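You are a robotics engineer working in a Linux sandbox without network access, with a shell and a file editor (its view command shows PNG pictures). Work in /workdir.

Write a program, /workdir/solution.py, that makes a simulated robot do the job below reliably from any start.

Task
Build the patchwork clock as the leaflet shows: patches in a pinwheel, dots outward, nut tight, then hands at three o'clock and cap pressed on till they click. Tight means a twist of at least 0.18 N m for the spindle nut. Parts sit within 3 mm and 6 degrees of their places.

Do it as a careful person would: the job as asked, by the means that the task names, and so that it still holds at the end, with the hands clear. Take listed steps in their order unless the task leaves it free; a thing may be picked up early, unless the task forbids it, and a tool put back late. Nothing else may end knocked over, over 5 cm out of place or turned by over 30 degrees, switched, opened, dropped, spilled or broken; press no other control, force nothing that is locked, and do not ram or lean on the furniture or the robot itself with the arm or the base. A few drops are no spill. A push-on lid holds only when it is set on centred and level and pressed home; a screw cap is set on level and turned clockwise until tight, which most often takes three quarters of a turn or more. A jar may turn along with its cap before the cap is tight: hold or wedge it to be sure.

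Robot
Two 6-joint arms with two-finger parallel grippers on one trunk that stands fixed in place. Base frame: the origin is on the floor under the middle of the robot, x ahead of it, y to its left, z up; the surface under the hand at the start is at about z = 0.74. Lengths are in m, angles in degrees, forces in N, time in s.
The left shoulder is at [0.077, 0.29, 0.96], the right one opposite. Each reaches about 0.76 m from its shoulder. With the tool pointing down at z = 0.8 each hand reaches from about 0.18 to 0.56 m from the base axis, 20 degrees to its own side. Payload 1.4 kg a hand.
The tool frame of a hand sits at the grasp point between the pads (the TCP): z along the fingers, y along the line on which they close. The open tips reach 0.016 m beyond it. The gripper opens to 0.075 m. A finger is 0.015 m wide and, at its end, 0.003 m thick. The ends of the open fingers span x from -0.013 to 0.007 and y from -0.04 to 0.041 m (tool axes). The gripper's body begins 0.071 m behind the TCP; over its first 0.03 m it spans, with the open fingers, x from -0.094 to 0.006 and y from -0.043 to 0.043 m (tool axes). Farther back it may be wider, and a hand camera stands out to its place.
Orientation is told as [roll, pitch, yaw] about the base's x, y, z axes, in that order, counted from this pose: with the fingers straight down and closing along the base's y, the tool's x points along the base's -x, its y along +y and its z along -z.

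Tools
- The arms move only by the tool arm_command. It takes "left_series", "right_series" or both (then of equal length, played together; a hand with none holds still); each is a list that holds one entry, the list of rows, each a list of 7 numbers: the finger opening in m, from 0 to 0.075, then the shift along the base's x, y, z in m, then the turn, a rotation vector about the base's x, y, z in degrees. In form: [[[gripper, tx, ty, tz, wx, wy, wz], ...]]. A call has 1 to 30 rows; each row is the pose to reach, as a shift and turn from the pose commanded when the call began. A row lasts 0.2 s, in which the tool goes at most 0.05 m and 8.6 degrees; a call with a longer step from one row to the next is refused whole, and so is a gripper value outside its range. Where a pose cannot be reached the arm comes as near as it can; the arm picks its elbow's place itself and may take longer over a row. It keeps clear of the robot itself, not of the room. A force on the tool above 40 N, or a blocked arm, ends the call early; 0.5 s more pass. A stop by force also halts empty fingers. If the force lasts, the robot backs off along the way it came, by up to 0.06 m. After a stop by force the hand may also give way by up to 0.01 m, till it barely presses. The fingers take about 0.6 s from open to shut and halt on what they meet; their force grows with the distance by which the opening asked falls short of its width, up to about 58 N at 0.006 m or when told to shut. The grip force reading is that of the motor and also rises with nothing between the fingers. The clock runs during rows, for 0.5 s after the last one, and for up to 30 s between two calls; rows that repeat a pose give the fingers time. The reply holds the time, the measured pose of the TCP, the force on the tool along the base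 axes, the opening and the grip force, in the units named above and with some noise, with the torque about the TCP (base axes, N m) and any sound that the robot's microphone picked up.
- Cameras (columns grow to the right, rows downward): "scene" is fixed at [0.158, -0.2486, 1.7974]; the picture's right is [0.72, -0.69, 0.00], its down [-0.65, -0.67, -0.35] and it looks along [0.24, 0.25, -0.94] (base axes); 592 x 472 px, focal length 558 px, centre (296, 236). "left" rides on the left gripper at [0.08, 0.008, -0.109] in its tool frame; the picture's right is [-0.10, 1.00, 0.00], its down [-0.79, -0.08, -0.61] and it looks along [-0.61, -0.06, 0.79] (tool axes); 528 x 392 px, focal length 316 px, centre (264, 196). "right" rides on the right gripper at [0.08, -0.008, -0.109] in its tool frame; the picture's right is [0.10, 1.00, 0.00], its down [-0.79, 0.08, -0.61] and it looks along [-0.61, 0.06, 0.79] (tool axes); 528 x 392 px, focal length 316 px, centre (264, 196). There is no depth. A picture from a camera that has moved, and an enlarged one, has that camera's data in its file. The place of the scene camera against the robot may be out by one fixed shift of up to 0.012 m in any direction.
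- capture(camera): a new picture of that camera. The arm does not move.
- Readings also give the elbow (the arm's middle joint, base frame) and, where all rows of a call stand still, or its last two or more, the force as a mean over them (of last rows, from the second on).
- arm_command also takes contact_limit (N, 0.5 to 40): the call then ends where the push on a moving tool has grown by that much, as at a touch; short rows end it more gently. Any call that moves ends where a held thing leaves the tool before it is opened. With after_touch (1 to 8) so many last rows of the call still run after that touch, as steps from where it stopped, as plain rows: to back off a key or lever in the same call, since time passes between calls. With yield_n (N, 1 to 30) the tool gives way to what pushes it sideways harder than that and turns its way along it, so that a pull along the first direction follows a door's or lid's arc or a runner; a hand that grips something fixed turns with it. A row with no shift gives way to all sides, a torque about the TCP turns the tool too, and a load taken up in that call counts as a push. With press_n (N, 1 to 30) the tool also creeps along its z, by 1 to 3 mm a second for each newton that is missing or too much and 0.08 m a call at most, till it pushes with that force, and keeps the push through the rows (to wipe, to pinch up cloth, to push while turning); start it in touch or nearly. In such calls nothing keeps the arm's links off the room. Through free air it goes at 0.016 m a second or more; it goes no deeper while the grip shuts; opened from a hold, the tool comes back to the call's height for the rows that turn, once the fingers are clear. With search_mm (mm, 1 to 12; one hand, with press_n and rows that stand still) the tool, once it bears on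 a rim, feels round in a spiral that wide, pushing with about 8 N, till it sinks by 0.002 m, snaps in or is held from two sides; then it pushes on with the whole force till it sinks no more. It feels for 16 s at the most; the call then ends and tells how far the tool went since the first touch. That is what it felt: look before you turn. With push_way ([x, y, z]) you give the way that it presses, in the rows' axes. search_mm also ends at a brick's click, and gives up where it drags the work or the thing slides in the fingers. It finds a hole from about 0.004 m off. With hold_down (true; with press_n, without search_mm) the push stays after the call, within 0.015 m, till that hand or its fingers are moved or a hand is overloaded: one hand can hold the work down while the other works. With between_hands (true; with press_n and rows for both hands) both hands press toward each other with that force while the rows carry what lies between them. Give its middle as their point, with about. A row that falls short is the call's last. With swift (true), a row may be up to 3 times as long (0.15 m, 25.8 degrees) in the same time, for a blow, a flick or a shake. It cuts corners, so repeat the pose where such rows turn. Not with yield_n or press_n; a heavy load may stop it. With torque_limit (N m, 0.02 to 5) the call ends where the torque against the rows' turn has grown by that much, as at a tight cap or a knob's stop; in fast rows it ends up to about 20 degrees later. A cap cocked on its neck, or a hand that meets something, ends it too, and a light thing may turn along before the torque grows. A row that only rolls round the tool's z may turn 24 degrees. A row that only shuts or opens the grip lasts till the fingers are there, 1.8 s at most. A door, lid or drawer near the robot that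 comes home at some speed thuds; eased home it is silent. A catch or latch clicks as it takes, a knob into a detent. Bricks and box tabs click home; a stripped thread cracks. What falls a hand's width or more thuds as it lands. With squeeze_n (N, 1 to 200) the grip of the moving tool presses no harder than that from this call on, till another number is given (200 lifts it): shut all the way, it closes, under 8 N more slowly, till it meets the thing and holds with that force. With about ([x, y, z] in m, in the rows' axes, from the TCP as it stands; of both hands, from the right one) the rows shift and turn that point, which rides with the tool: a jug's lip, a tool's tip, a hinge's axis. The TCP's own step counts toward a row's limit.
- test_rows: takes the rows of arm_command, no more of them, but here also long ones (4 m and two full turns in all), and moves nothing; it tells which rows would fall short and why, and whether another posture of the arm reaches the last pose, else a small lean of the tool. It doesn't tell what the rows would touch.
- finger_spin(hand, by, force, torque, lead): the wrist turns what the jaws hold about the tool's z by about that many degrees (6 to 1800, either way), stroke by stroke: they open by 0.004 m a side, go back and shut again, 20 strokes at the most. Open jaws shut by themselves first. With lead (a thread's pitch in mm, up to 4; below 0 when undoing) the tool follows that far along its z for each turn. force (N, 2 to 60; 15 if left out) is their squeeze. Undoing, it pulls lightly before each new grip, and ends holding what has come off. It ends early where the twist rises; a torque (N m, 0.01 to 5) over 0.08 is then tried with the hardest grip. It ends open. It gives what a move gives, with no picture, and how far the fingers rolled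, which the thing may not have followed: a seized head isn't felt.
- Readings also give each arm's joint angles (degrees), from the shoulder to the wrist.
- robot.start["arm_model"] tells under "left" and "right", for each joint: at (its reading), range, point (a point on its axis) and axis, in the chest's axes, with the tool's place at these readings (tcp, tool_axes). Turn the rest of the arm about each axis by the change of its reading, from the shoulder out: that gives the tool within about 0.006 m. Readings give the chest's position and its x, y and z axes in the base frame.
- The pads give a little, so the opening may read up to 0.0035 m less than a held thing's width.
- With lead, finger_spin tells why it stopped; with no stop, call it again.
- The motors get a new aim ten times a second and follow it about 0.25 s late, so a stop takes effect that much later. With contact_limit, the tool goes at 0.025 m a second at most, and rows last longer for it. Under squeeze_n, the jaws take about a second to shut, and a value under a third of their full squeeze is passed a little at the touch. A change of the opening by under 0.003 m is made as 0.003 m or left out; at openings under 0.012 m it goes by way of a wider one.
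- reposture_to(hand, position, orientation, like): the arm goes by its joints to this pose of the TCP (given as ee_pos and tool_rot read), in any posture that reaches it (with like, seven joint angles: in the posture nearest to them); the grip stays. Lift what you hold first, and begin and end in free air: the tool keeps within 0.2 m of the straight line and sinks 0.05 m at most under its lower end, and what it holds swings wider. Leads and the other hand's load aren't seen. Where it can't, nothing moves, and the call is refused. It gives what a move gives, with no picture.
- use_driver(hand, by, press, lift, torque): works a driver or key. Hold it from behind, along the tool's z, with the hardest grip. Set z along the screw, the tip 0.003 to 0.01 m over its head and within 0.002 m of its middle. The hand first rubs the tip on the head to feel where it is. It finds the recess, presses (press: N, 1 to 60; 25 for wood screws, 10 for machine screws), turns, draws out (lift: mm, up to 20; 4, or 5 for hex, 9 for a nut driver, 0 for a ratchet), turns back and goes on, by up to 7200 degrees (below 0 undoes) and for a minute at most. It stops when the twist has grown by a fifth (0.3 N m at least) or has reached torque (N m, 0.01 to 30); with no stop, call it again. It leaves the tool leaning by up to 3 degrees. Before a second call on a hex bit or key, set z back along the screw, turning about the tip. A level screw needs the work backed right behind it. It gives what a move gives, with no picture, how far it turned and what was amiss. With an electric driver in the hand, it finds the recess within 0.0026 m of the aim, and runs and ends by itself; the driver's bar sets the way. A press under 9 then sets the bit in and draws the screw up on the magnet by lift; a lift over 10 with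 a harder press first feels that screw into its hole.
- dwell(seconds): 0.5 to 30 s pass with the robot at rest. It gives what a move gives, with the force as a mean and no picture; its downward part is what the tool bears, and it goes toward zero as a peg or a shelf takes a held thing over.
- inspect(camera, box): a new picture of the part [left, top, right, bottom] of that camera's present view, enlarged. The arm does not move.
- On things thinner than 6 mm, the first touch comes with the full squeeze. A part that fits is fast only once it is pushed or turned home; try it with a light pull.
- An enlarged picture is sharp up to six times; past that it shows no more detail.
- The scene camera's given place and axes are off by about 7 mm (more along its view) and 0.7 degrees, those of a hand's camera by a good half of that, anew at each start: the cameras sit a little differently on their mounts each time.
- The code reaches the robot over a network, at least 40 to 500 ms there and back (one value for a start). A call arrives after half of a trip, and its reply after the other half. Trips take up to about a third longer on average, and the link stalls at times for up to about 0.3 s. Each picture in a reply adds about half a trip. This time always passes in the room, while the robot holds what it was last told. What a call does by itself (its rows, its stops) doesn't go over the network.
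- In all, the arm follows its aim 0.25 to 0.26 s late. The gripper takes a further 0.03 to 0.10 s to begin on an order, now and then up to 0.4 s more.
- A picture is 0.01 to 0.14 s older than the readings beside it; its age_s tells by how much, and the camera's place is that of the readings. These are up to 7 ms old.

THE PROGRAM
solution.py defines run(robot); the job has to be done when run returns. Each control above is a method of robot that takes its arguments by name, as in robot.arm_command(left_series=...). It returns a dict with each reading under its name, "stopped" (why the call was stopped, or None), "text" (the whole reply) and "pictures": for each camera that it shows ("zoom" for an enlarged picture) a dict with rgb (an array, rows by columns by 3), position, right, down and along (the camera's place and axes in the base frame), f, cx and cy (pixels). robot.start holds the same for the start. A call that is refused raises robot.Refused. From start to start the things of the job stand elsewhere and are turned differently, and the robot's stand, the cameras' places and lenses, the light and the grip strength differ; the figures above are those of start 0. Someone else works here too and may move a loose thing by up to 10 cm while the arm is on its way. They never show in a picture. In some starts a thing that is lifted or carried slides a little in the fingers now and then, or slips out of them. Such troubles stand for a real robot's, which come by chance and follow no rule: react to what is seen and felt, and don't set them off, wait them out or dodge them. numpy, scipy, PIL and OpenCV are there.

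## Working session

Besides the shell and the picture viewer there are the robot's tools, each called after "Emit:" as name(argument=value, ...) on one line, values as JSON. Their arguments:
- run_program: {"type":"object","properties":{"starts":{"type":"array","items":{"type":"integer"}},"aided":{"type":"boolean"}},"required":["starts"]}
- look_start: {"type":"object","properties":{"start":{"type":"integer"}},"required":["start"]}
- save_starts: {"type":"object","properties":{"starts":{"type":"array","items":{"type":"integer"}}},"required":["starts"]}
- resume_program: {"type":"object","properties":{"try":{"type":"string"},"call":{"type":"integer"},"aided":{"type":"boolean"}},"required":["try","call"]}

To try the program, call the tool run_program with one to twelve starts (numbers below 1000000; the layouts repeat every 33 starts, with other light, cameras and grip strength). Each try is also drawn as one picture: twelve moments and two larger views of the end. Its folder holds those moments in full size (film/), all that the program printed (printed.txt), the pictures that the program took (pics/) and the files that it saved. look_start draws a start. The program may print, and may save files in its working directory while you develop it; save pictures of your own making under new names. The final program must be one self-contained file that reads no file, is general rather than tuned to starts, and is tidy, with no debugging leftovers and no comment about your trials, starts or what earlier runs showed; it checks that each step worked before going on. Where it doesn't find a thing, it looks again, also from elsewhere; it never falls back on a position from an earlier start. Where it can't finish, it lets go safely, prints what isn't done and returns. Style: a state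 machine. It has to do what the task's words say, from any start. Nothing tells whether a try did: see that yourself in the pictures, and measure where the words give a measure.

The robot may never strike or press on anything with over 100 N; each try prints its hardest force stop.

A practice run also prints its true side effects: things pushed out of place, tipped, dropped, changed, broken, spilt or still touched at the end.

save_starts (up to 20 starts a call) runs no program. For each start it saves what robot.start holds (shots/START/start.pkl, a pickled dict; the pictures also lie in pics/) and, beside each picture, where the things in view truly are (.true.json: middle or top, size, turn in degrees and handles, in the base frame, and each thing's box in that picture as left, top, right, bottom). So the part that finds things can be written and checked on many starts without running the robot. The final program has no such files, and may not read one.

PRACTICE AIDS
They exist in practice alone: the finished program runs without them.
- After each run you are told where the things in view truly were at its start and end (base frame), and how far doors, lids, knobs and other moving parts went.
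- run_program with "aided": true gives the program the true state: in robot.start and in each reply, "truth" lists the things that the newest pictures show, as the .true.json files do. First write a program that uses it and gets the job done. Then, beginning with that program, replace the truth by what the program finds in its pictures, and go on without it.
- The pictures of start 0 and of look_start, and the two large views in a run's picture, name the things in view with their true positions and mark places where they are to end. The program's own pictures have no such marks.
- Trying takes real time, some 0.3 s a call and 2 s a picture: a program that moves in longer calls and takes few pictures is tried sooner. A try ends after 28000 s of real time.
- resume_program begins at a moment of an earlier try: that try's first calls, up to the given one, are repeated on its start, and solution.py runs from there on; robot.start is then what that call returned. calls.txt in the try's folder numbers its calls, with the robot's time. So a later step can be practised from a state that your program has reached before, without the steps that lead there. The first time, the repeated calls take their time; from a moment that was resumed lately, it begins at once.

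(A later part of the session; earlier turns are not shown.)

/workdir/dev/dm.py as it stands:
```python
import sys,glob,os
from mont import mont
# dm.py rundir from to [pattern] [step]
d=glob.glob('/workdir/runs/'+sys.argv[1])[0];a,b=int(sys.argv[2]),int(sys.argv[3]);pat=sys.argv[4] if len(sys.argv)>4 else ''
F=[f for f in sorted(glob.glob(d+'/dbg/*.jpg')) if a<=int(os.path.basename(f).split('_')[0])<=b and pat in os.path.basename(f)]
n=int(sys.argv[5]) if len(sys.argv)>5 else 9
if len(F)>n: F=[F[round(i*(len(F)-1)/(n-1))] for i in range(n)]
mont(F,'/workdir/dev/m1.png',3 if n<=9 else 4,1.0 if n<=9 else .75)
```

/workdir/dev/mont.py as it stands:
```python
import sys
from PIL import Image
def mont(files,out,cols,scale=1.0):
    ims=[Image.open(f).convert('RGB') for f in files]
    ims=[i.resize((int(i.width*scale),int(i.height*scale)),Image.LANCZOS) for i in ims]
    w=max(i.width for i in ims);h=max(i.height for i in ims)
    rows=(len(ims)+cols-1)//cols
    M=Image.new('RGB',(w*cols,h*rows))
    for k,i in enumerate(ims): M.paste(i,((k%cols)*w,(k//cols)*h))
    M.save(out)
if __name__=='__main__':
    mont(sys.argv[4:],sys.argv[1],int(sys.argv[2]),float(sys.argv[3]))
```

```bash
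cd /workdir && dev/tr 041_start144 1160 1260 . 170 | head -70
```

```text
[1163] RESULT hour hand True 0.77 0.88 [0.05 0.15 0.5 0.93 -0.36 -0.35]
[1163] STATE choose t 1698.10
[1163] PART minute hand 1
[1163] STATE find t 1698.10
[1169] identify minute hand False 0.32 0.22 0.84 0.22 [399.52 38.79 797.1] 166.48
[1169] identify minute hand True 0.34 0.16 0.94 0.19 [347.25 25.9 806.8] 129.46
[1171] identify minute hand False 0.33 0.24 0.83 0.33 [403.93 47.59 790.45] 91.86
[1171] identify minute hand True 0.33 0.24 0.83 0.28 [403.93 47.59 790.45] 91.86
[1173] identify minute hand False 0.43 0.21 0.84 0.41 [354.2 -40.11 762.43] 38.77
[1173] identify minute hand True 0.35 0.22 0.96 0.30 [399.36 -41.02 763.97] 39.33
[1174] identify minute hand False 0.49 0.22 0.97 0.00 [334.38 -210.45 821.5] 46.75
[1174] identify minute hand True 0.42 0.26 1.00 0.27 [350.19 -206.02 772.4] 135.66
[1175] identify minute hand False 0.39 0.31 1.00 0.39 [354.43 -196.96 751.88] 83.23
[1175] identify minute hand True 0.39 0.31 1.00 0.34 [354.43 -196.96 751.88] 83.23
[1176] identify minute hand False 0.43 0.18 0.90 0.00 [326.54 -71.44 800.27] 19.24
[1176] identify minute hand True 0.44 0.20 0.91 -0.05 [327.03 -69.82 798.51] 25.20
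[1177] identify minute hand False 0.37 0.27 0.94 0.27 [397.8 -47.46 772.] 153.59
[1177] identify minute hand True 0.37 0.27 0.94 0.22 [397.8 -47.46 772.] 153.59
[1181] identify minute hand False 0.53 0.26 0.46 0.00 [348.76 23.87 813.21] 109.11
[1181] identify minute hand True 0.54 0.00 0.46 -0.05 [347.98 17.56 819.23] 132.41
[1183] identify minute hand False 0.45 0.20 0.83 0.00 [347.97 -66.17 803.] 33.57
[1183] identify minute hand True 0.41 0.28 0.92 -0.05 [392.85 -65.53 801.18] 4.46
[1184] identify minute hand False 0.39 0.14 0.88 0.00 [351.82 -44.66 770.33] 16.60
[1184] identify minute hand True 0.41 0.34 0.93 0.36 [403. -31.32 751.64] 31.56
[1185] identify minute hand False 0.51 0.16 0.48 0.00 [349.48 25.43 811.75] 103.58
[1185] identify minute hand True 0.56 0.15 0.47 -0.05 [347.93 22.72 814.65] 132.79
[1187] identify minute hand False 0.48 0.25 0.81 0.00 [354.95 -57.77 789.75] 23.78
[1187] identify minute hand True 0.40 0.31 0.80 0.35 [406.06 -30.28 749.09] 5.83
[1188] identify minute hand True 0.41 0.26 1.00 0.26 [354.79 -206.47 755.48] 133.22
[1189] identify minute hand False 0.43 0.25 1.00 0.00 [349.81 -146.61 800.65] 57.54
[1189] identify minute hand True 0.43 0.21 1.00 -0.05 [349.43 -146.57 809.59] 114.41
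[1193] identify minute hand False 0.36 0.17 0.99 0.00 [406.03 -73.52 794.89] 158.35
[1193] identify minute hand True 0.36 0.18 0.99 -0.05 [408.21 -65.22 786.62] 144.04
[1194] identify minute hand False 0.32 0.16 0.88 0.32 [434.59 -38.67 762.43] 174.33
[1194] identify minute hand True 0.32 0.16 0.86 0.17 [429.93 -32.82 755.65] 148.31
[1196] identify minute hand False 0.38 0.22 1.00 0.38 [356.6 -207.13 750.75] 25.51
[1196] identify minute hand True 0.42 0.44 1.00 -0.05 [359.24 -214.89 761.44] 94.75
[1197] identify minute hand False 0.39 0.14 1.00 0.34 [356.36 -201.1 746.] 17.82
[1197] identify minute hand True 0.42 0.21 1.00 -0.05 [358.55 -226.16 800.62] 63.68
[1199] identify minute hand False 0.33 0.34 0.93 0.33 [357.28 -17.42 741.69] 177.75
[1204] identify minute hand False 0.42 0.25 1.00 0.00 [434.82 -49.54 791.05] 23.58
[1204] identify minute hand True 0.45 0.26 0.88 0.40 [462.82 -33.59 755.11] 21.53
[1205] identify minute hand False 0.43 0.26 0.96 0.43 [458.49 -36.29 761.43] 25.37
[1205] identify minute hand True 0.47 0.30 0.88 0.42 [477.28 -23.16 733.06] 24.02
[1206] identify minute hand False 0.40 0.15 1.00 0.00 [348.48 -188.13 772.8] 73.81
[1206] identify minute hand True 0.40 0.15 1.00 -0.05 [348.48 -188.13 772.8] 73.81
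[1207] identify minute hand False 0.42 0.16 0.95 0.26 [348.51 -157.54 769.56] 73.57
[1207] identify minute hand True 0.37 0.14 1.00 0.29 [353.08 -164.12 753.7] 25.40
[1208] identify minute hand False 0.40 0.26 0.99 0.40 [457.03 -37.2 763.25] 29.10
[1208] identify minute hand True 0.41 0.32 1.00 0.36 [456.01 -37.91 764.85] 31.44
[1209] identify minute hand False 0.43 0.22 1.00 0.00 [337.71 -117.05 805.95] 40.05
[1209] identify minute hand True 0.37 0.16 1.00 0.31 [352.47 -158.35 755.47] 22.63
[1210] identify minute hand False 0.47 0.30 0.85 0.47 [466.76 -30.1 747.28] 8.44
[1210] identify minute hand True 0.44 0.27 0.94 0.39 [460.41 -35.22 759.04] 30.02
[1214] identify minute hand False 0.35 0.19 1.00 0.00 [362.48 -16.1 819.73] 85.36
[1216] identify minute hand True 0.37 0.20 0.90 0.22 [394.86 -10.52 809.84] 127.59
[1218] identify minute hand False 0.39 0.25 0.90 0.29 [406.69 -8.22 801.58] 71.06
[1218] identify minute hand True 0.42 0.30 0.91 0.27 [393.86 -20.63 810.36] 120.93
[1220] identify minute hand False 0.37 0.19 1.00 0.37 [614.02 419.49 762.04] 89.46
[1220] identify minute hand True 0.37 0.19 1.00 0.32 [614.02 419.49 762.04] 89.46
[1221] identify minute hand False 0.33 0.22 1.00 0.33 [645.64 471.8 748.24] 92.16
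[1221] identify minute hand True 0.33 0.22 1.00 0.28 [645.64 471.8 748.24] 92.16
[1222] identify minute hand False 0.47 0.21 1.00 0.00 [308.54 -207.17 804.18] 18.16
[1222] identify minute hand True 0.47 0.16 1.00 -0.05 [312.1 -220.35 801.32] 142.95
[1226] identify minute hand False 0.40 0.23 0.97 0.40 [455.52 -39.4 769.7] 171.22
[1226] identify minute hand True 0.45 0.22 0.83 -0.05 [430.96 -56.46 798.83] 16.45
[1230] identify minute hand False 0.42 0.20 1.00 0.00 [350.87 -48.44 783.52] 20.12
[1230] identify minute hand True 0.43 0.19 1.00 -0.05 [390.77 -43.07 775.] 139.61
[1231] identify minute hand False 0.47 0.24 1.00 0.00 [347.69 -89.91 771.89] 95.63
[1231] identify minute hand True 0.47 0.24 1.00 -0.05 [347.69 -89.91 771.89] 95.63
```

```bash
cd /workdir && dev/tr 041_start144 1260 1900 "STATE|PART|TROUB|approach|plan" 170 | head -40;  dev/tr 041_start144 0 165 "minute" 170; python3 dev/dm.py 041_start144 1163 1200 "" 12
```

```text
[1379] STATE verify t 2054.30
[1394] STATE plan t 2097.50
[1394] plan right 6.70 open 33.09 [1.52 -0.9 18.21] q [38.52 61.61 47.69 67.87 31.15 83.67] pitch 11.83
[1394] STATE approach t 2097.50
[1407] STATE choose t 2125.60
[1407] PART minute hand 2
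[1407] STATE find t 2125.60
[1819] STATE verify t 2858.20
[1819] STATE plan t 2858.20
[1819] plan right 7.82 open 31.90 [0.73 -0.73 22.51] q [15.52 24.81 128.34 13.71 -0.11 -5.35] pitch 12.00
[1819] STATE approach t 2858.20
[1822] approach 0.74 [0. 0. 0. 0. 0. -0.28] [0.5 3.06 -2.11 -0.64 1.45 0.] 1.61
[1822] STATE pick t 2869.80
[1831] STATE carry t 2882.60
[1831] STATE set_down t 2882.60
[1837] STATE choose t 2898.20
[1837] PART minute hand 3
[1837] STATE verify t 2898.20
[1837] STATE plan t 2898.20
[1837] plan left 1.13 open 31.70 [-0.26 0. 17.89] q [-63.37 58.02 67.56 44.71 0.65 2.61] pitch 6.00
[1837] STATE approach t 2898.20
[1842] approach 0.85 [0. 0. 0. 0. 0. -0.38] [0.51 -3.32 2.54 -1.42 1.69 -0.] 0.00
[1842] STATE pick t 2911.50
[1857] STATE carry t 2930.20
[1857] STATE bring t 2930.20
[1862] STATE align t 2936.20
[1868] STATE insert t 2945.40
[1874] STATE align t 2952.50
[1879] STATE insert t 2957.80
[1885] STATE align t 2965.00
[1885] STATE lower t 2965.00
[1885] STATE click t 2965.00
[1889] STATE release t 2973.70
[1895] STATE choose t 2981.20
[1895] PART cap 1
[1895] STATE verify t 2981.20
[1895] STATE plan t 2981.20
[1895] plan right 1.30 open 29.98 [1.28 1.28 18.54] q [8.06 37.39 105.43 25.02 14.71 48.79] pitch 18.00
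[1895] STATE approach t 2981.20
[1900] approach 0.87 [0. 0. -0. -0. -0. -0.] [-1.09 2.63 -2.44 -0.17 -0.09 -0.] 0.00
[81] identify minute hand False 0.60 0.26 0.65 0.00 [468.24 101.92 804.09] 69.84
[83] identify minute hand False 0.48 0.25 0.90 0.00 [379.15 149.59 766.92] 14.73
[84] identify minute hand False 0.60 0.20 0.69 0.00 [454.83 114.69 821.73] 68.03
[85] identify minute hand False 0.55 0.11 0.69 0.00 [486.43 76.09 780.17] 37.93
[86] identify minute hand False 0.66 0.26 0.59 0.00 [469.37 105.93 802.39] 40.35
[87] identify minute hand False 0.45 0.00 0.35 0.00 [505.44 41.88 754.43] 33.04
[88] identify minute hand False 0.43 0.20 0.92 0.00 [423.64 153.97 774.08] 8.90
[89] identify minute hand False 0.40 0.18 0.50 0.00 [442.6 142.26 750.03] 27.03
[99] identify minute hand False 0.38 0.12 0.87 0.00 [469.09 156.99 777.85] 118.53
[100] identify minute hand False 0.35 0.16 1.00 0.00 [518.18 262.09 776.41] 149.53
[103] identify minute hand False 0.33 0.16 1.00 0.33 [331.67 287.39 757.6] 37.15
[109] identify minute hand False 0.77 0.00 0.30 0.00 [494.04 -1.21 779.49] 88.69
[110] identify minute hand False 0.36 0.07 0.88 0.17 [671. 500.36 746.83] 58.04
[111] identify minute hand False 0.37 0.15 0.93 0.35 [403.39 146.2 760.71] 7.40
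[112] identify minute hand False 0.46 0.25 0.83 0.00 [467.76 153.99 774.08] 7.17
[113] identify minute hand False 0.34 0.08 0.49 0.00 [431.63 131.58 731.12] 29.11
[115] identify minute hand False 0.38 0.18 0.80 0.38 [400.84 141.78 752.56] 10.17
[128] identify minute hand False 0.42 0.19 1.00 0.39 [353.55 -112.81 769.96] 39.10
[131] identify minute hand False 0.39 0.00 0.56 0.00 [342.56 13.21 805.17] 22.28
[133] identify minute hand False 0.57 0.26 0.74 0.00 [472.19 -28.91 809.22] 47.75
[134] identify minute hand False 0.45 0.17 1.00 0.00 [489.03 23.64 780.61] 82.22
[135] identify minute hand False 0.39 0.14 1.00 0.24 [498.67 102.91 789.53] 59.30
[136] identify minute hand False 0.46 0.13 1.00 0.00 [514.14 150.45 740.23] 84.71
[138] identify minute hand False 0.64 0.00 0.23 0.00 [424.2 141.79 749.26] 29.38
[143] identify minute hand False 0.33 0.20 0.98 0.00 [335.07 69.05 771.52] 45.38
[145] identify minute hand False 0.41 0.21 0.79 0.41 [429.1 -41.47 767.19] 17.21
[146] identify minute hand False 0.48 0.11 0.73 0.00 [397.89 176.07 770.39] 56.99
[147] identify minute hand False 0.69 0.18 1.00 0.28 [348.26 -212.43 744.97] 163.60
[148] identify minute hand False 0.45 0.14 0.77 0.00 [349.02 211.55 759.82] 13.60
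[149] identify minute hand False 0.32 0.14 0.84 0.00 [335.99 82.29 768.62] 38.02
[155] identify minute hand False 0.76 0.63 0.66 0.00 [679.39 337.78 743.6] 31.48
[156] identify minute hand False 0.48 0.16 1.00 0.00 [467.86 4.5 831.37] 49.54
[158] identify minute hand False 0.34 0.17 1.00 0.34 [480.2 -38.01 764.09] 36.44
[159] identify minute hand False 0.37 0.18 1.00 0.37 [422.44 -40.1 766.4] 35.61
[160] identify minute hand False 0.51 0.08 0.77 0.00 [464.71 21.83 837.81] 80.18
[163] minute hand missing
```

View /workdir/dev/m1.png

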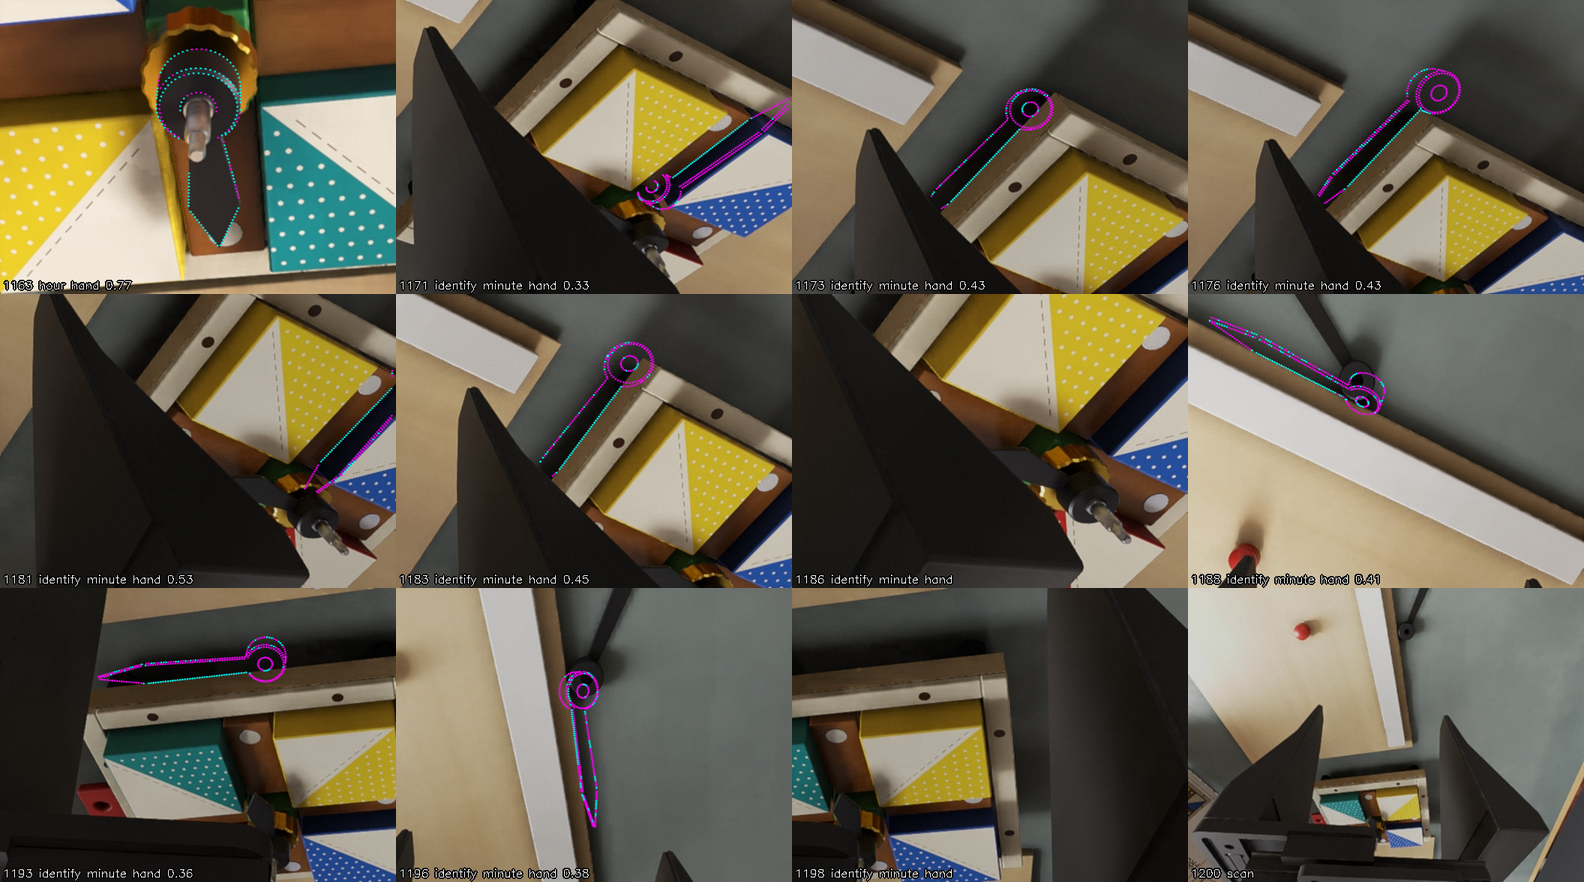

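```bash
cd /workdir && cat src/e_world.py
```

```text
from d_arm import *  #DEV


# ---------------------------------------------------------------- the parts and the bench

SNAPPING = ("hand", "cap")
FASTENED = ("nut", *SNAPPING)
PASSED = 1.6  # how far below a ledge a part must be seen to count as past it
POCKET_LEDGES = {"strip": [(6.0, 0.4)], "patch": [(8.4, 1.2), (6.0, 0.4)]}
FAIR, SURE = 0.72, 0.8  # the scores from which a sighting is acted on, and is not doubted
TUMBLED = 52.0  # the tilt from which a part has to be set upright first
PLAY = {"patch": np.array([0.5, 0.5, 0.15, 0.3, 0.3, 1.2]), "nut": np.array([0.2, 0.2, 0.4, 3, 3, 90])}


class Part:
    """A part, where it is (None while that is unknown) and how it is gripped and seated."""

    def __init__(self, kind, name, shape, seats, tips, hole=0.0, symmetry=360):
        self.kind, self.name, self.shape = kind, name, shape
        self.seats = seats          # poses in the clock's frame, any of which will do
        self.tips = tips            # height of the fingertips over its origin
        self.symmetry = symmetry    # the turn after which it looks the same; 0 if it is round
        self.on_spindle = hole > 0
        # The heights over its seat at which it can catch on the way down, each with the play it has there.
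        self.ledges = [(top - seats[0][2, 3], hole - radius) for top, radius in SPINDLE_STEPS
                       if 0 < hole - radius < (5 if top == SPINDLE_TOP else 2.5)] or POCKET_LEDGES[kind]
        self.body = shape.pieces[-1].corners
        self.hub = self.body.mean(0)
        self.foot = shape.corners[:, 2].min()
        self.T = self.seat = self.last_seen = None
        self.belief, self.askew, self.failed_grasps = 0.0, False, []
        self.attempts = self.relays = self.fastenings = 0

    def above(self, seat, height=None):
        """A pose on the way down to a seat; without a height, one that is clear of the spindle."""
        if height is None:
            height = SPINDLE_TOP + 16 - seat[2, 3] - self.foot
        return shifted(seat, height * Z + unit(seat[:3, 3] * (1, 1, 0)) * np.clip(height / 2 - 5, 0, 8))

    def next_ledge(self, height):
        return next((ledge for ledge in self.ledges if ledge[0] < height + PASSED), self.ledges[-1])

    def sits(self, T, seat, eye):
        """Whether a pose that is seen from a point, both in the clock's frame, is that of a seat but for its turn."""
        shift, sight = (T - seat)[:3, 3], unit(T[:3, 3] - eye)
        shift -= sight * np.clip(shift @ sight, -3, 3)
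        return (np.abs(shift) < (1.8, 1.8, 1.2)).all() and tilt_of(T) < (13 if self.on_spindle else 3.5)

    def across(self, way):
        """The direction in the part's frame that fingers which close roughly one way come to lie along."""
        if self.kind in FASTENED and abs(way[2]) < 0.8:
            return unit(way * (1, 1, 0))
        return np.sign(way) * (np.abs(way) == np.abs(way).max())

    def lies_at(self, T, belief=1.0):
        self.T, self.seat, self.belief = T, None, belief

    def lose(self):
        if self.T is not None:
            self.last_seen = self.T[:3, 3]
        self.lies_at(None, 0.0)

    def resting_rotations(self, tumbled):
        if tumbled:
            leans = [rx(90), rx(180)]
            if self.symmetry == 360:
                leans += [rx(-90), rx(135), rx(-135), ry(90), ry(-90), ry(18), ry(-18), rx(18), rx(-18)]
        elif self.kind == "hand":
            leans = [rx(a) for a in (0, 40, -40, 90, -90, 180)] + [ry(20), ry(-25)]
        else:
            leans = [rx(a) for a in ((0, 43, -43) if self.kind == "strip" else (0,))]
        return [rz(yaw) @ lean for lean in leans for yaw in range(0, 360 if tumbled else self.symmetry or 1, 10)]

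    def turned_like(self, T, other):
        """Of the poses that look the same as T, the one nearest to another."""
        yaw = yaw_of(inv(T) @ other)
        return T @ pose(rz(yaw - wrap(yaw, self.symmetry) if self.symmetry else yaw))

    def upright(self, T):
        """The square and the nut are alike on both faces; a round part is taken to lean along its x."""
        if self.kind in ("square", "nut") and T[2, 2] < 0:
            T = T @ pose(rx(180), 2 * self.shape.middle)
        return T if self.symmetry else T @ pose(rz(math.atan2(T[2, 1], T[2, 0]) / DEG))


def parts_in_order():
    def seats(x, y, z, yaws):
        return [pose(rz(yaw), rz(yaw) @ (x, y, z)) for yaw in yaws]

    quarters, all_round = range(0, 360, 90), range(0, 360, 15)
    return [
        Part("square", "centre square", square_shape(), seats(0, 0, 0, np.add(quarters, 1.5)), 10, 5.65, 90),
        *[Part("strip", f"strip {i + 1}", strip_shape(), seats(PITCH, 0, 0, quarters), 1.5) for i in range(4)],
        *[Part("patch", f"{colour} patch", patch_shape(colour), seats(PITCH, PITCH, 0, [-90 * i]), 9.5)
          for i, colour in enumerate(("red", "teal", "yellow", "blue"))],
        Part("nut", "nut", nut_shape(), seats(0, 0, 18, all_round), 2, 5.53, 0),
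        Part("hand", "hour hand", hand_shape(8.95, 3.88, 32.3, 6.37, 45.85), seats(0, 0, 29, [-90]), 1.5, 3.84),
        Part("hand", "minute hand", hand_shape(7.95, 2.85, 48, 3.9, 67.8), seats(0, 0, 39, [0]), 1.5, 2.86),
        Part("cap", "cap", cap_shape(), seats(0, 0, 49, all_round), 1.5, 1.85, 0),
    ]


class Slab:
    """A level board or bar on which parts lie."""

    def __init__(self, T, half):
        self.T, self.half = T, np.array(half, float)
        across = [np.linspace(-half, half, int(half / 2) + 1) for half in self.half]
        self.skin = apply(T, at_height(np.array(list(itertools.product(*across))), 0))

    def level(self, points, margin):
        inside = (np.abs(apply(inv(self.T), points)[:, :2]) < self.half + margin).all(1)
        return np.where(inside, self.T[2, 3], TABLE)


class Bench:
    """What is known of the things on the table."""

    CELLS = np.mgrid[150:750:2.0, -550:600:2.0, TABLE + 6:TABLE + 7].T[0].swapaxes(0, 1)
    TAB = at_height(np.array(list(itertools.product((97, 101), (-10, -7, 7, 10)))), -7)

    def __init__(self):
        self.parts, self.clock_shape = parts_in_order(), clock_shape()
        self.clock, self.clock_lost, self.tab_votes = None, True, np.zeros(4)
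        self.slabs, self.board_edges = [], np.zeros((2, *self.CELLS.shape[:2]), np.float32)
        self.false_alarms = []

    def bodies(self, but, clock=None):
        """The shapes and poses of the known things but one; the clock may be supposed to be at another pose."""
        clock = self.clock if clock is None else clock
        things = [(part.shape, part.T if part.seat is None else clock @ part.seat) for part in self.parts]
        return [(shape, T) for shape, T in things + [(self.clock_shape, clock)] if T is not None and shape is not but]

    def hulls(self, but, near, clock=None):
        return [hull for shape, T in self.bodies(but, clock) if norm(T[:3, 3] - near) < 150 for hull in shape.hulls(T)]

    def obstacles(self, but=None):
        return np.vstack([apply(T, shape.skin) for shape, T in self.bodies(but)] + [slab.skin for slab in self.slabs])

    def level(self, points, margin=0.0):
        return np.max([np.full(len(points), TABLE)] + [slab.level(points, margin) for slab in self.slabs], axis=0)

    def over_clock(self, point, margin=0.0):
        return np.abs(apply(inv(self.clock), point)[:2]).max() < 82 + margin

    def near_leaflet(self, points):
        """The leaflet leans back behind the parts board."""
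        return (points[:, 0] > self.slabs[1].T[0, 3] + 200 + 0.25 * (points[:, 2] - TABLE)).any()

    def on_leaflet(self, point):
        """Whether a thing that seems to lie at a point is one of the leaflet's pictures."""
        x, y, _ = point - (self.slabs[0].T + self.slabs[1].T)[:3, 3] / 2
        return x > 175 and abs(y) < 250

    def seated(self, kind):
        return [part for part in self.parts if part.seat is not None and part.kind == kind]

    def free_seats(self, part):
        taken = [other.seat for other in self.seated("strip") if part.kind == "strip"]
        return [seat for seat in part.seats if all(norm(seat[:3, 3] - T[:3, 3]) > 10 for T in taken)]

    def seat_near(self, part):
        """The free seat in which a part may be sitting already, if any."""
        T = inv(self.clock) @ part.T
        if part.fastenings or part.kind not in FASTENED:
            return next((seat for seat in self.free_seats(part) if norm((seat - T)[:3, 3]) < 8), None)
        return None

    def threaded(self, part, T):
        """Whether the spindle goes through the part at a pose."""
        x, y, z = apply(inv(self.clock), T[:3, 3])
        return part.on_spindle and math.hypot(x, y) < part.body[:, 0].max() - 1 and z < SPINDLE_TOP - 1

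    # The clock

    def clock_fit(self, view, clock, slack):
        """Fits the clock near a pose; the patches and the nut that sit on it count within their play."""
        T, seated = inv(view.camera) @ clock, [part for part in self.parts if part.seat is not None]
        things = [(self.clock_shape, np.eye(4), np.zeros(6))]
        things += [(part.shape, part.seat, PLAY[part.kind]) for part in seated if part.kind in PLAY]
        views = [view.behind(self.hulls(shape, clock[:3, 3], clock)) for shape, _, _ in things]
        for reach in (slack, 2)[:len(things)]:
            fits = [Fit(seen, shape, T @ seat, reach, (reach, 2)) for seen, (shape, seat, _) in zip(views, things)]
            shown = [(fit, play) for fit, (_, _, play) in zip(fits, things) if fit.share_seen > 0.05]
            T = fused(T, [(fit, play) for fit, play in shown if fit.score > 0.5])
        show("clock", *fits)  #DEV
        fits[0].T, fits[0].score = T, np.median([fit.score for fit, _ in shown] or 0)
        return fits[0]

    def adopt_clock(self, fits):
        fit = max((fit for fit in fits if fit.score > 0.55), key=by_score, default=None)
        if fit:
            self.clock, self.clock_lost = levelled(fit.in_room), False
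        return fit

    def track_clock(self, view):
        """Looks for the clock where it is thought to be, then anywhere, then on rings round that place."""
        def on_ring(radius, count, slack=5):
            return self.adopt_clock([self.clock_fit(view, shifted(self.clock, shift), slack)
                                     for shift in at_height(circle(radius, count), 0)])

        return on_ring(0, 1, 3) or self.find_clock(view) or on_ring(8, 6) or on_ring(17, 12) or on_ring(26, 18)

    def find_clock(self, view):
        """Looks for the clock anywhere in a view; it is taken to have turned as little as can be."""
        yaw = 0 if self.clock is None else yaw_of(self.clock)
        return self.adopt_clock(self.clock_fit(view, T @ pose(rz(90 * round(wrap(yaw - yaw_of(T)) / 90))), 4)
                                for T in clock_guesses(view))

    def note_tab(self, fit):
        for quarter in range(4):
            points = apply(fit.in_room @ pose(rz(90 * quarter)), self.TAB)
            self.tab_votes[quarter] += (fit.view.shows(points) * (fit.view.colour_at("red", points) - 0.4)).mean()

    # The boards

    def note_boards(self, view):
        cells = self.CELLS.reshape(-1, 3)
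        image = sample(view.image, view.project(apply(inv(view.camera), self.CELLS))) + 10
        rays = unit(apply(inv(view.camera), cells))
        clock = self.clock_shape.pieces[-1].moved(inv(view.camera) @ self.clock)
        seen = (view.shows(cells) & np.isinf(clock.entry(rays, 3))).reshape(image.shape[:2])
        seen = cv2.erode(seen.astype(np.uint8), np.ones((5, 5), np.uint8))
        self.board_edges += edge_field(np.log(image[..., 0]) - 0.7 * np.log(image[..., 2]), seen, 0.02), seen

    def map_boards(self):
        """The patch board lies left of the clock; the parts board, with a bar along its near side, right of it."""
        field = cv2.GaussianBlur(self.board_edges[0] / (self.board_edges[1] + 0.5), (0, 0), 0.8)
        middles, self.slabs = self.CELLS[80:-80, 80:-80], []
        for half, side in ((100, 1), (115, -1)):
            found = []
            for yaw in range(-20, 21):
                outline = rectangle(half, half) @ rz(yaw)[:2, :2].T / 2 + 80
                drawn = cv2.fillConvexPoly(np.zeros((161, 161), np.float32),
                                           np.rint(outline[:, ::-1] * 8).astype(np.int32), 1, shift=3)
                match = cv2.matchTemplate(field, drawn, cv2.TM_CCORR)
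                match *= (middles[..., 1] - self.clock[1, 3]) * side > 80
                found.append((match.max(), yaw, tuple(middles.reshape(-1, 3)[match.argmax()])))
            _, yaw, middle = max(found)
            self.slabs.append(Slab(pose(rz(yaw), middle), (half, half)))
            note("board", max(found)[0], yaw, np.array(middle))  #DEV
        self.slabs.append(Slab(self.slabs[1].T @ pose(p=(-95, 0, 7)), (11, 101)))

    # The loose parts

    def scan(self, arm, wanted=None):
        """Checks the things that an arm's camera shows, and looks there for the missing ones."""
        view = arm.look()
        eye = view.camera[:3, 3]
        if view.shows(apply(self.clock, RIM_DOTS)).sum() >= 4 and angle(eye - self.clock[:3, 3], Z) < 62:
            self.track_clock(view)
        for part in self.parts:
            if part.T is not None and view.shows(apply(part.T, part.shape.corners)).all():
                behind = view.behind(self.hulls(part.shape, part.T[:3, 3]))
                fit = followed(behind, part.shape, part.T, 12)
                if fit.score < 0.4 and fit.share_seen > 0.8 and angle(eye - part.T[:3, 3], Z) < 65:
                    note("lost", part.name, fit.score)  #DEV
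                    part.lose()
        for colour in dict.fromkeys(part.shape.colour for part in self.sought()):
            tumbled = wanted is not None and wanted.shape.colour == colour
            area = np.prod(np.ptp(self.sought(colour)[0].shape.corners, axis=0)[:2])
            places = [place for place in spots(view, colour, TABLE + 14, 0.07 * area, 2.5 * area)
                      if on_bench(place) and not self.on_leaflet(place) and not self.explained(view, place, colour)]
            for place in places[:6]:
                raised = eye + (place - eye) * (CLOCK_FLOOR + 22 - eye[2]) / (place[2] - eye[2])
                for spot in [raised] * int(self.over_clock(raised, 10)) + [place]:
                    if self.sought(colour) and not self.explained(view, spot, colour):
                        self.identify(arm, spot, self.sought(colour), tumbled)
        show("scan", view=view)  #DEV

    def close_look(self, arm, part, T, slack, spread=(4, 4)):
        """Fits a part near a pose in an enlarged picture."""
        view = arm.zoom(apply(T, part.shape.corners), 6 + slack).behind(self.hulls(part.shape, T[:3, 3]))
        fit = followed(view, part.shape, T, slack, spread)
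        if fit.score < 0.55 or fit.body_score < 0.3 or slack > 2:
            fit = polished(fit)
        show(part.name, fit)  #DEV
        return fit

    def recheck_round(self, arm, part, sighted):
        """Maps a part and its neighbours anew; the shift that they have in common is the arm's own error."""
        seen = {part: sighted}
        for other in self.parts:
            if other is not part and other.T is not None:
                T = shifted(other.T, (sighted - part.T)[:3, 3])
                corners = apply(T, other.shape.corners)
                if norm(corners - sighted[:3, 3], axis=1).min() < 60 and arm.shows(corners).mean() > 0.7:
                    fit = self.close_look(arm, other, T, 5)
                    if fit.score > 0.55:
                        seen[other] = other.turned_like(fit.in_room, T)
                    elif fit.score < 0.3 and fit.share_seen > 0.7:
                        note("lost near", other.name, fit.score)  #DEV
                        other.lose()
        drift = np.median([(T - each.T)[:3, 3] for each, T in seen.items()], axis=0)
        for each, T in seen.items():
            each.T = self.rested(each, shifted(T, -drift))

    def sought(self, colour=None):
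        """The parts that are missing or in doubt, the most doubtful first."""
        return sorted((part for part in self.parts if part.seat is None and part.belief < SURE
                       and colour in (None, part.shape.colour)), key=lambda part: part.belief)

    def explained(self, view, place, colour):
        """Whether a spot of colour belongs to a thing that is known already."""
        hulls = [Hull(apply(T, shape.corners)) for shape, T in self.bodies(self.clock_shape)
                 if shape.colour == colour or not self.over_clock(T[:3, 3])]
        hulls += self.clock_shape.hulls(self.clock)[:1]
        into_camera = inv(view.camera)
        ray = unit(apply(into_camera, place))[None]
        return np.isfinite(first_hit([hull.moved(into_camera) for hull in hulls], ray, 2))[0]

    def identify(self, arm, place, candidates, tumbled):
        """Takes a close look at a place and records the candidate that lies there, if any."""
        view = arm.zoom(place[None], 0.75 * max(part.shape.span for part in candidates) + 6)
        found = []
        for part in {part.shape.span: part for part in reversed(candidates)}.values():
            behind = view.behind(self.hulls(part.shape, place))
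            for lean in {False, tumbled}:
                starts = guesses(view, part.shape, place, part.resting_rotations(lean))
                fits = [Fit(behind, part.shape, T, 3) for T in starts[:8 if lean or part.kind == "hand" else 3]]
                fit = max(fits, key=lambda fit: fit.score + 2 * self.credit(part, fit))
                if fit.score > 0.3:
                    fit = polished(fit)
                    found.append((self.credit(part, fit) - 0.05 * lean, fit, part))
                    keep(f"identify {part.name} {lean}", view=fit.view, T=fit.T, belief=found[-1][0], index=self.parts.index(part))  #DEV
                    note("identify", part.name, lean, fit.score, fit.body_score, fit.share_seen, found[-1][0], fit.in_room[:3, 3], tilt_of(fit.in_room))  #DEV
        belief, fit, part = max(found, key=lambda entry: entry[0], default=(0, None, None))
        show("identify " + candidates[0].name, *[fit] if fit else [], view=view)  #DEV
        if belief > 0.5 and belief > part.belief + 0.08:
            part.lies_at(self.rested(part, part.upright(fit.in_room)), belief)

    def credit(self, part, fit):
        """A fit's score, lessened by what speaks against the part lying so."""
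        T, place = fit.in_room, fit.in_room[:3, 3]
        height = apply(T, part.shape.corners)[:, 2].min() - TABLE
        highest = 62 + 25 * self.threaded(part, T) if self.over_clock(place, 10) else 22
        edge_on = part.kind in ("nut", "hand") and part.shape.edge_on(fit.T)
        faint = part.kind == "hand" and fit.standout < 0.25
        if fit.share_seen < 0.7 or not -14 < height < highest or edge_on or faint or self.on_leaflet(place):
            return 0.0
        alarms = sum(kind == part.kind and norm((place - other)[:2]) < 25 for kind, other in self.false_alarms)
        propped = tilt_of(T) > TUMBLED and abs(wrap(tilt_of(T), 90)) > 10
        return min(fit.score, fit.body_score + 0.2) - 0.1 * min(alarms, 2) - 0.1 * propped

    def doubt(self, part):
        """Drops a part from the map, and notes that its place may have been a false alarm."""
        self.false_alarms.append((part.kind, part.T[:3, 3]))
        part.lose()

    def rested(self, part, T):
        """A seen pose, moved up or down until the part rests on what is under it."""
        if tilt_of(T) < (10 if part.kind == "cap" else 4):
            T = pose(turn_onto(T[:3, 2], Z) @ T[:3, :3], T[:3, 3])
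        if self.over_clock(T[:3, 3], 10):
            return T
        points = apply(T, part.shape.skin)
        rises = [(self.level(points, margin) - points[:, 2]).max() for margin in (-5, 5)]
        return shifted(T, Z * np.clip(np.clip(0, *rises), -7, 14))
```

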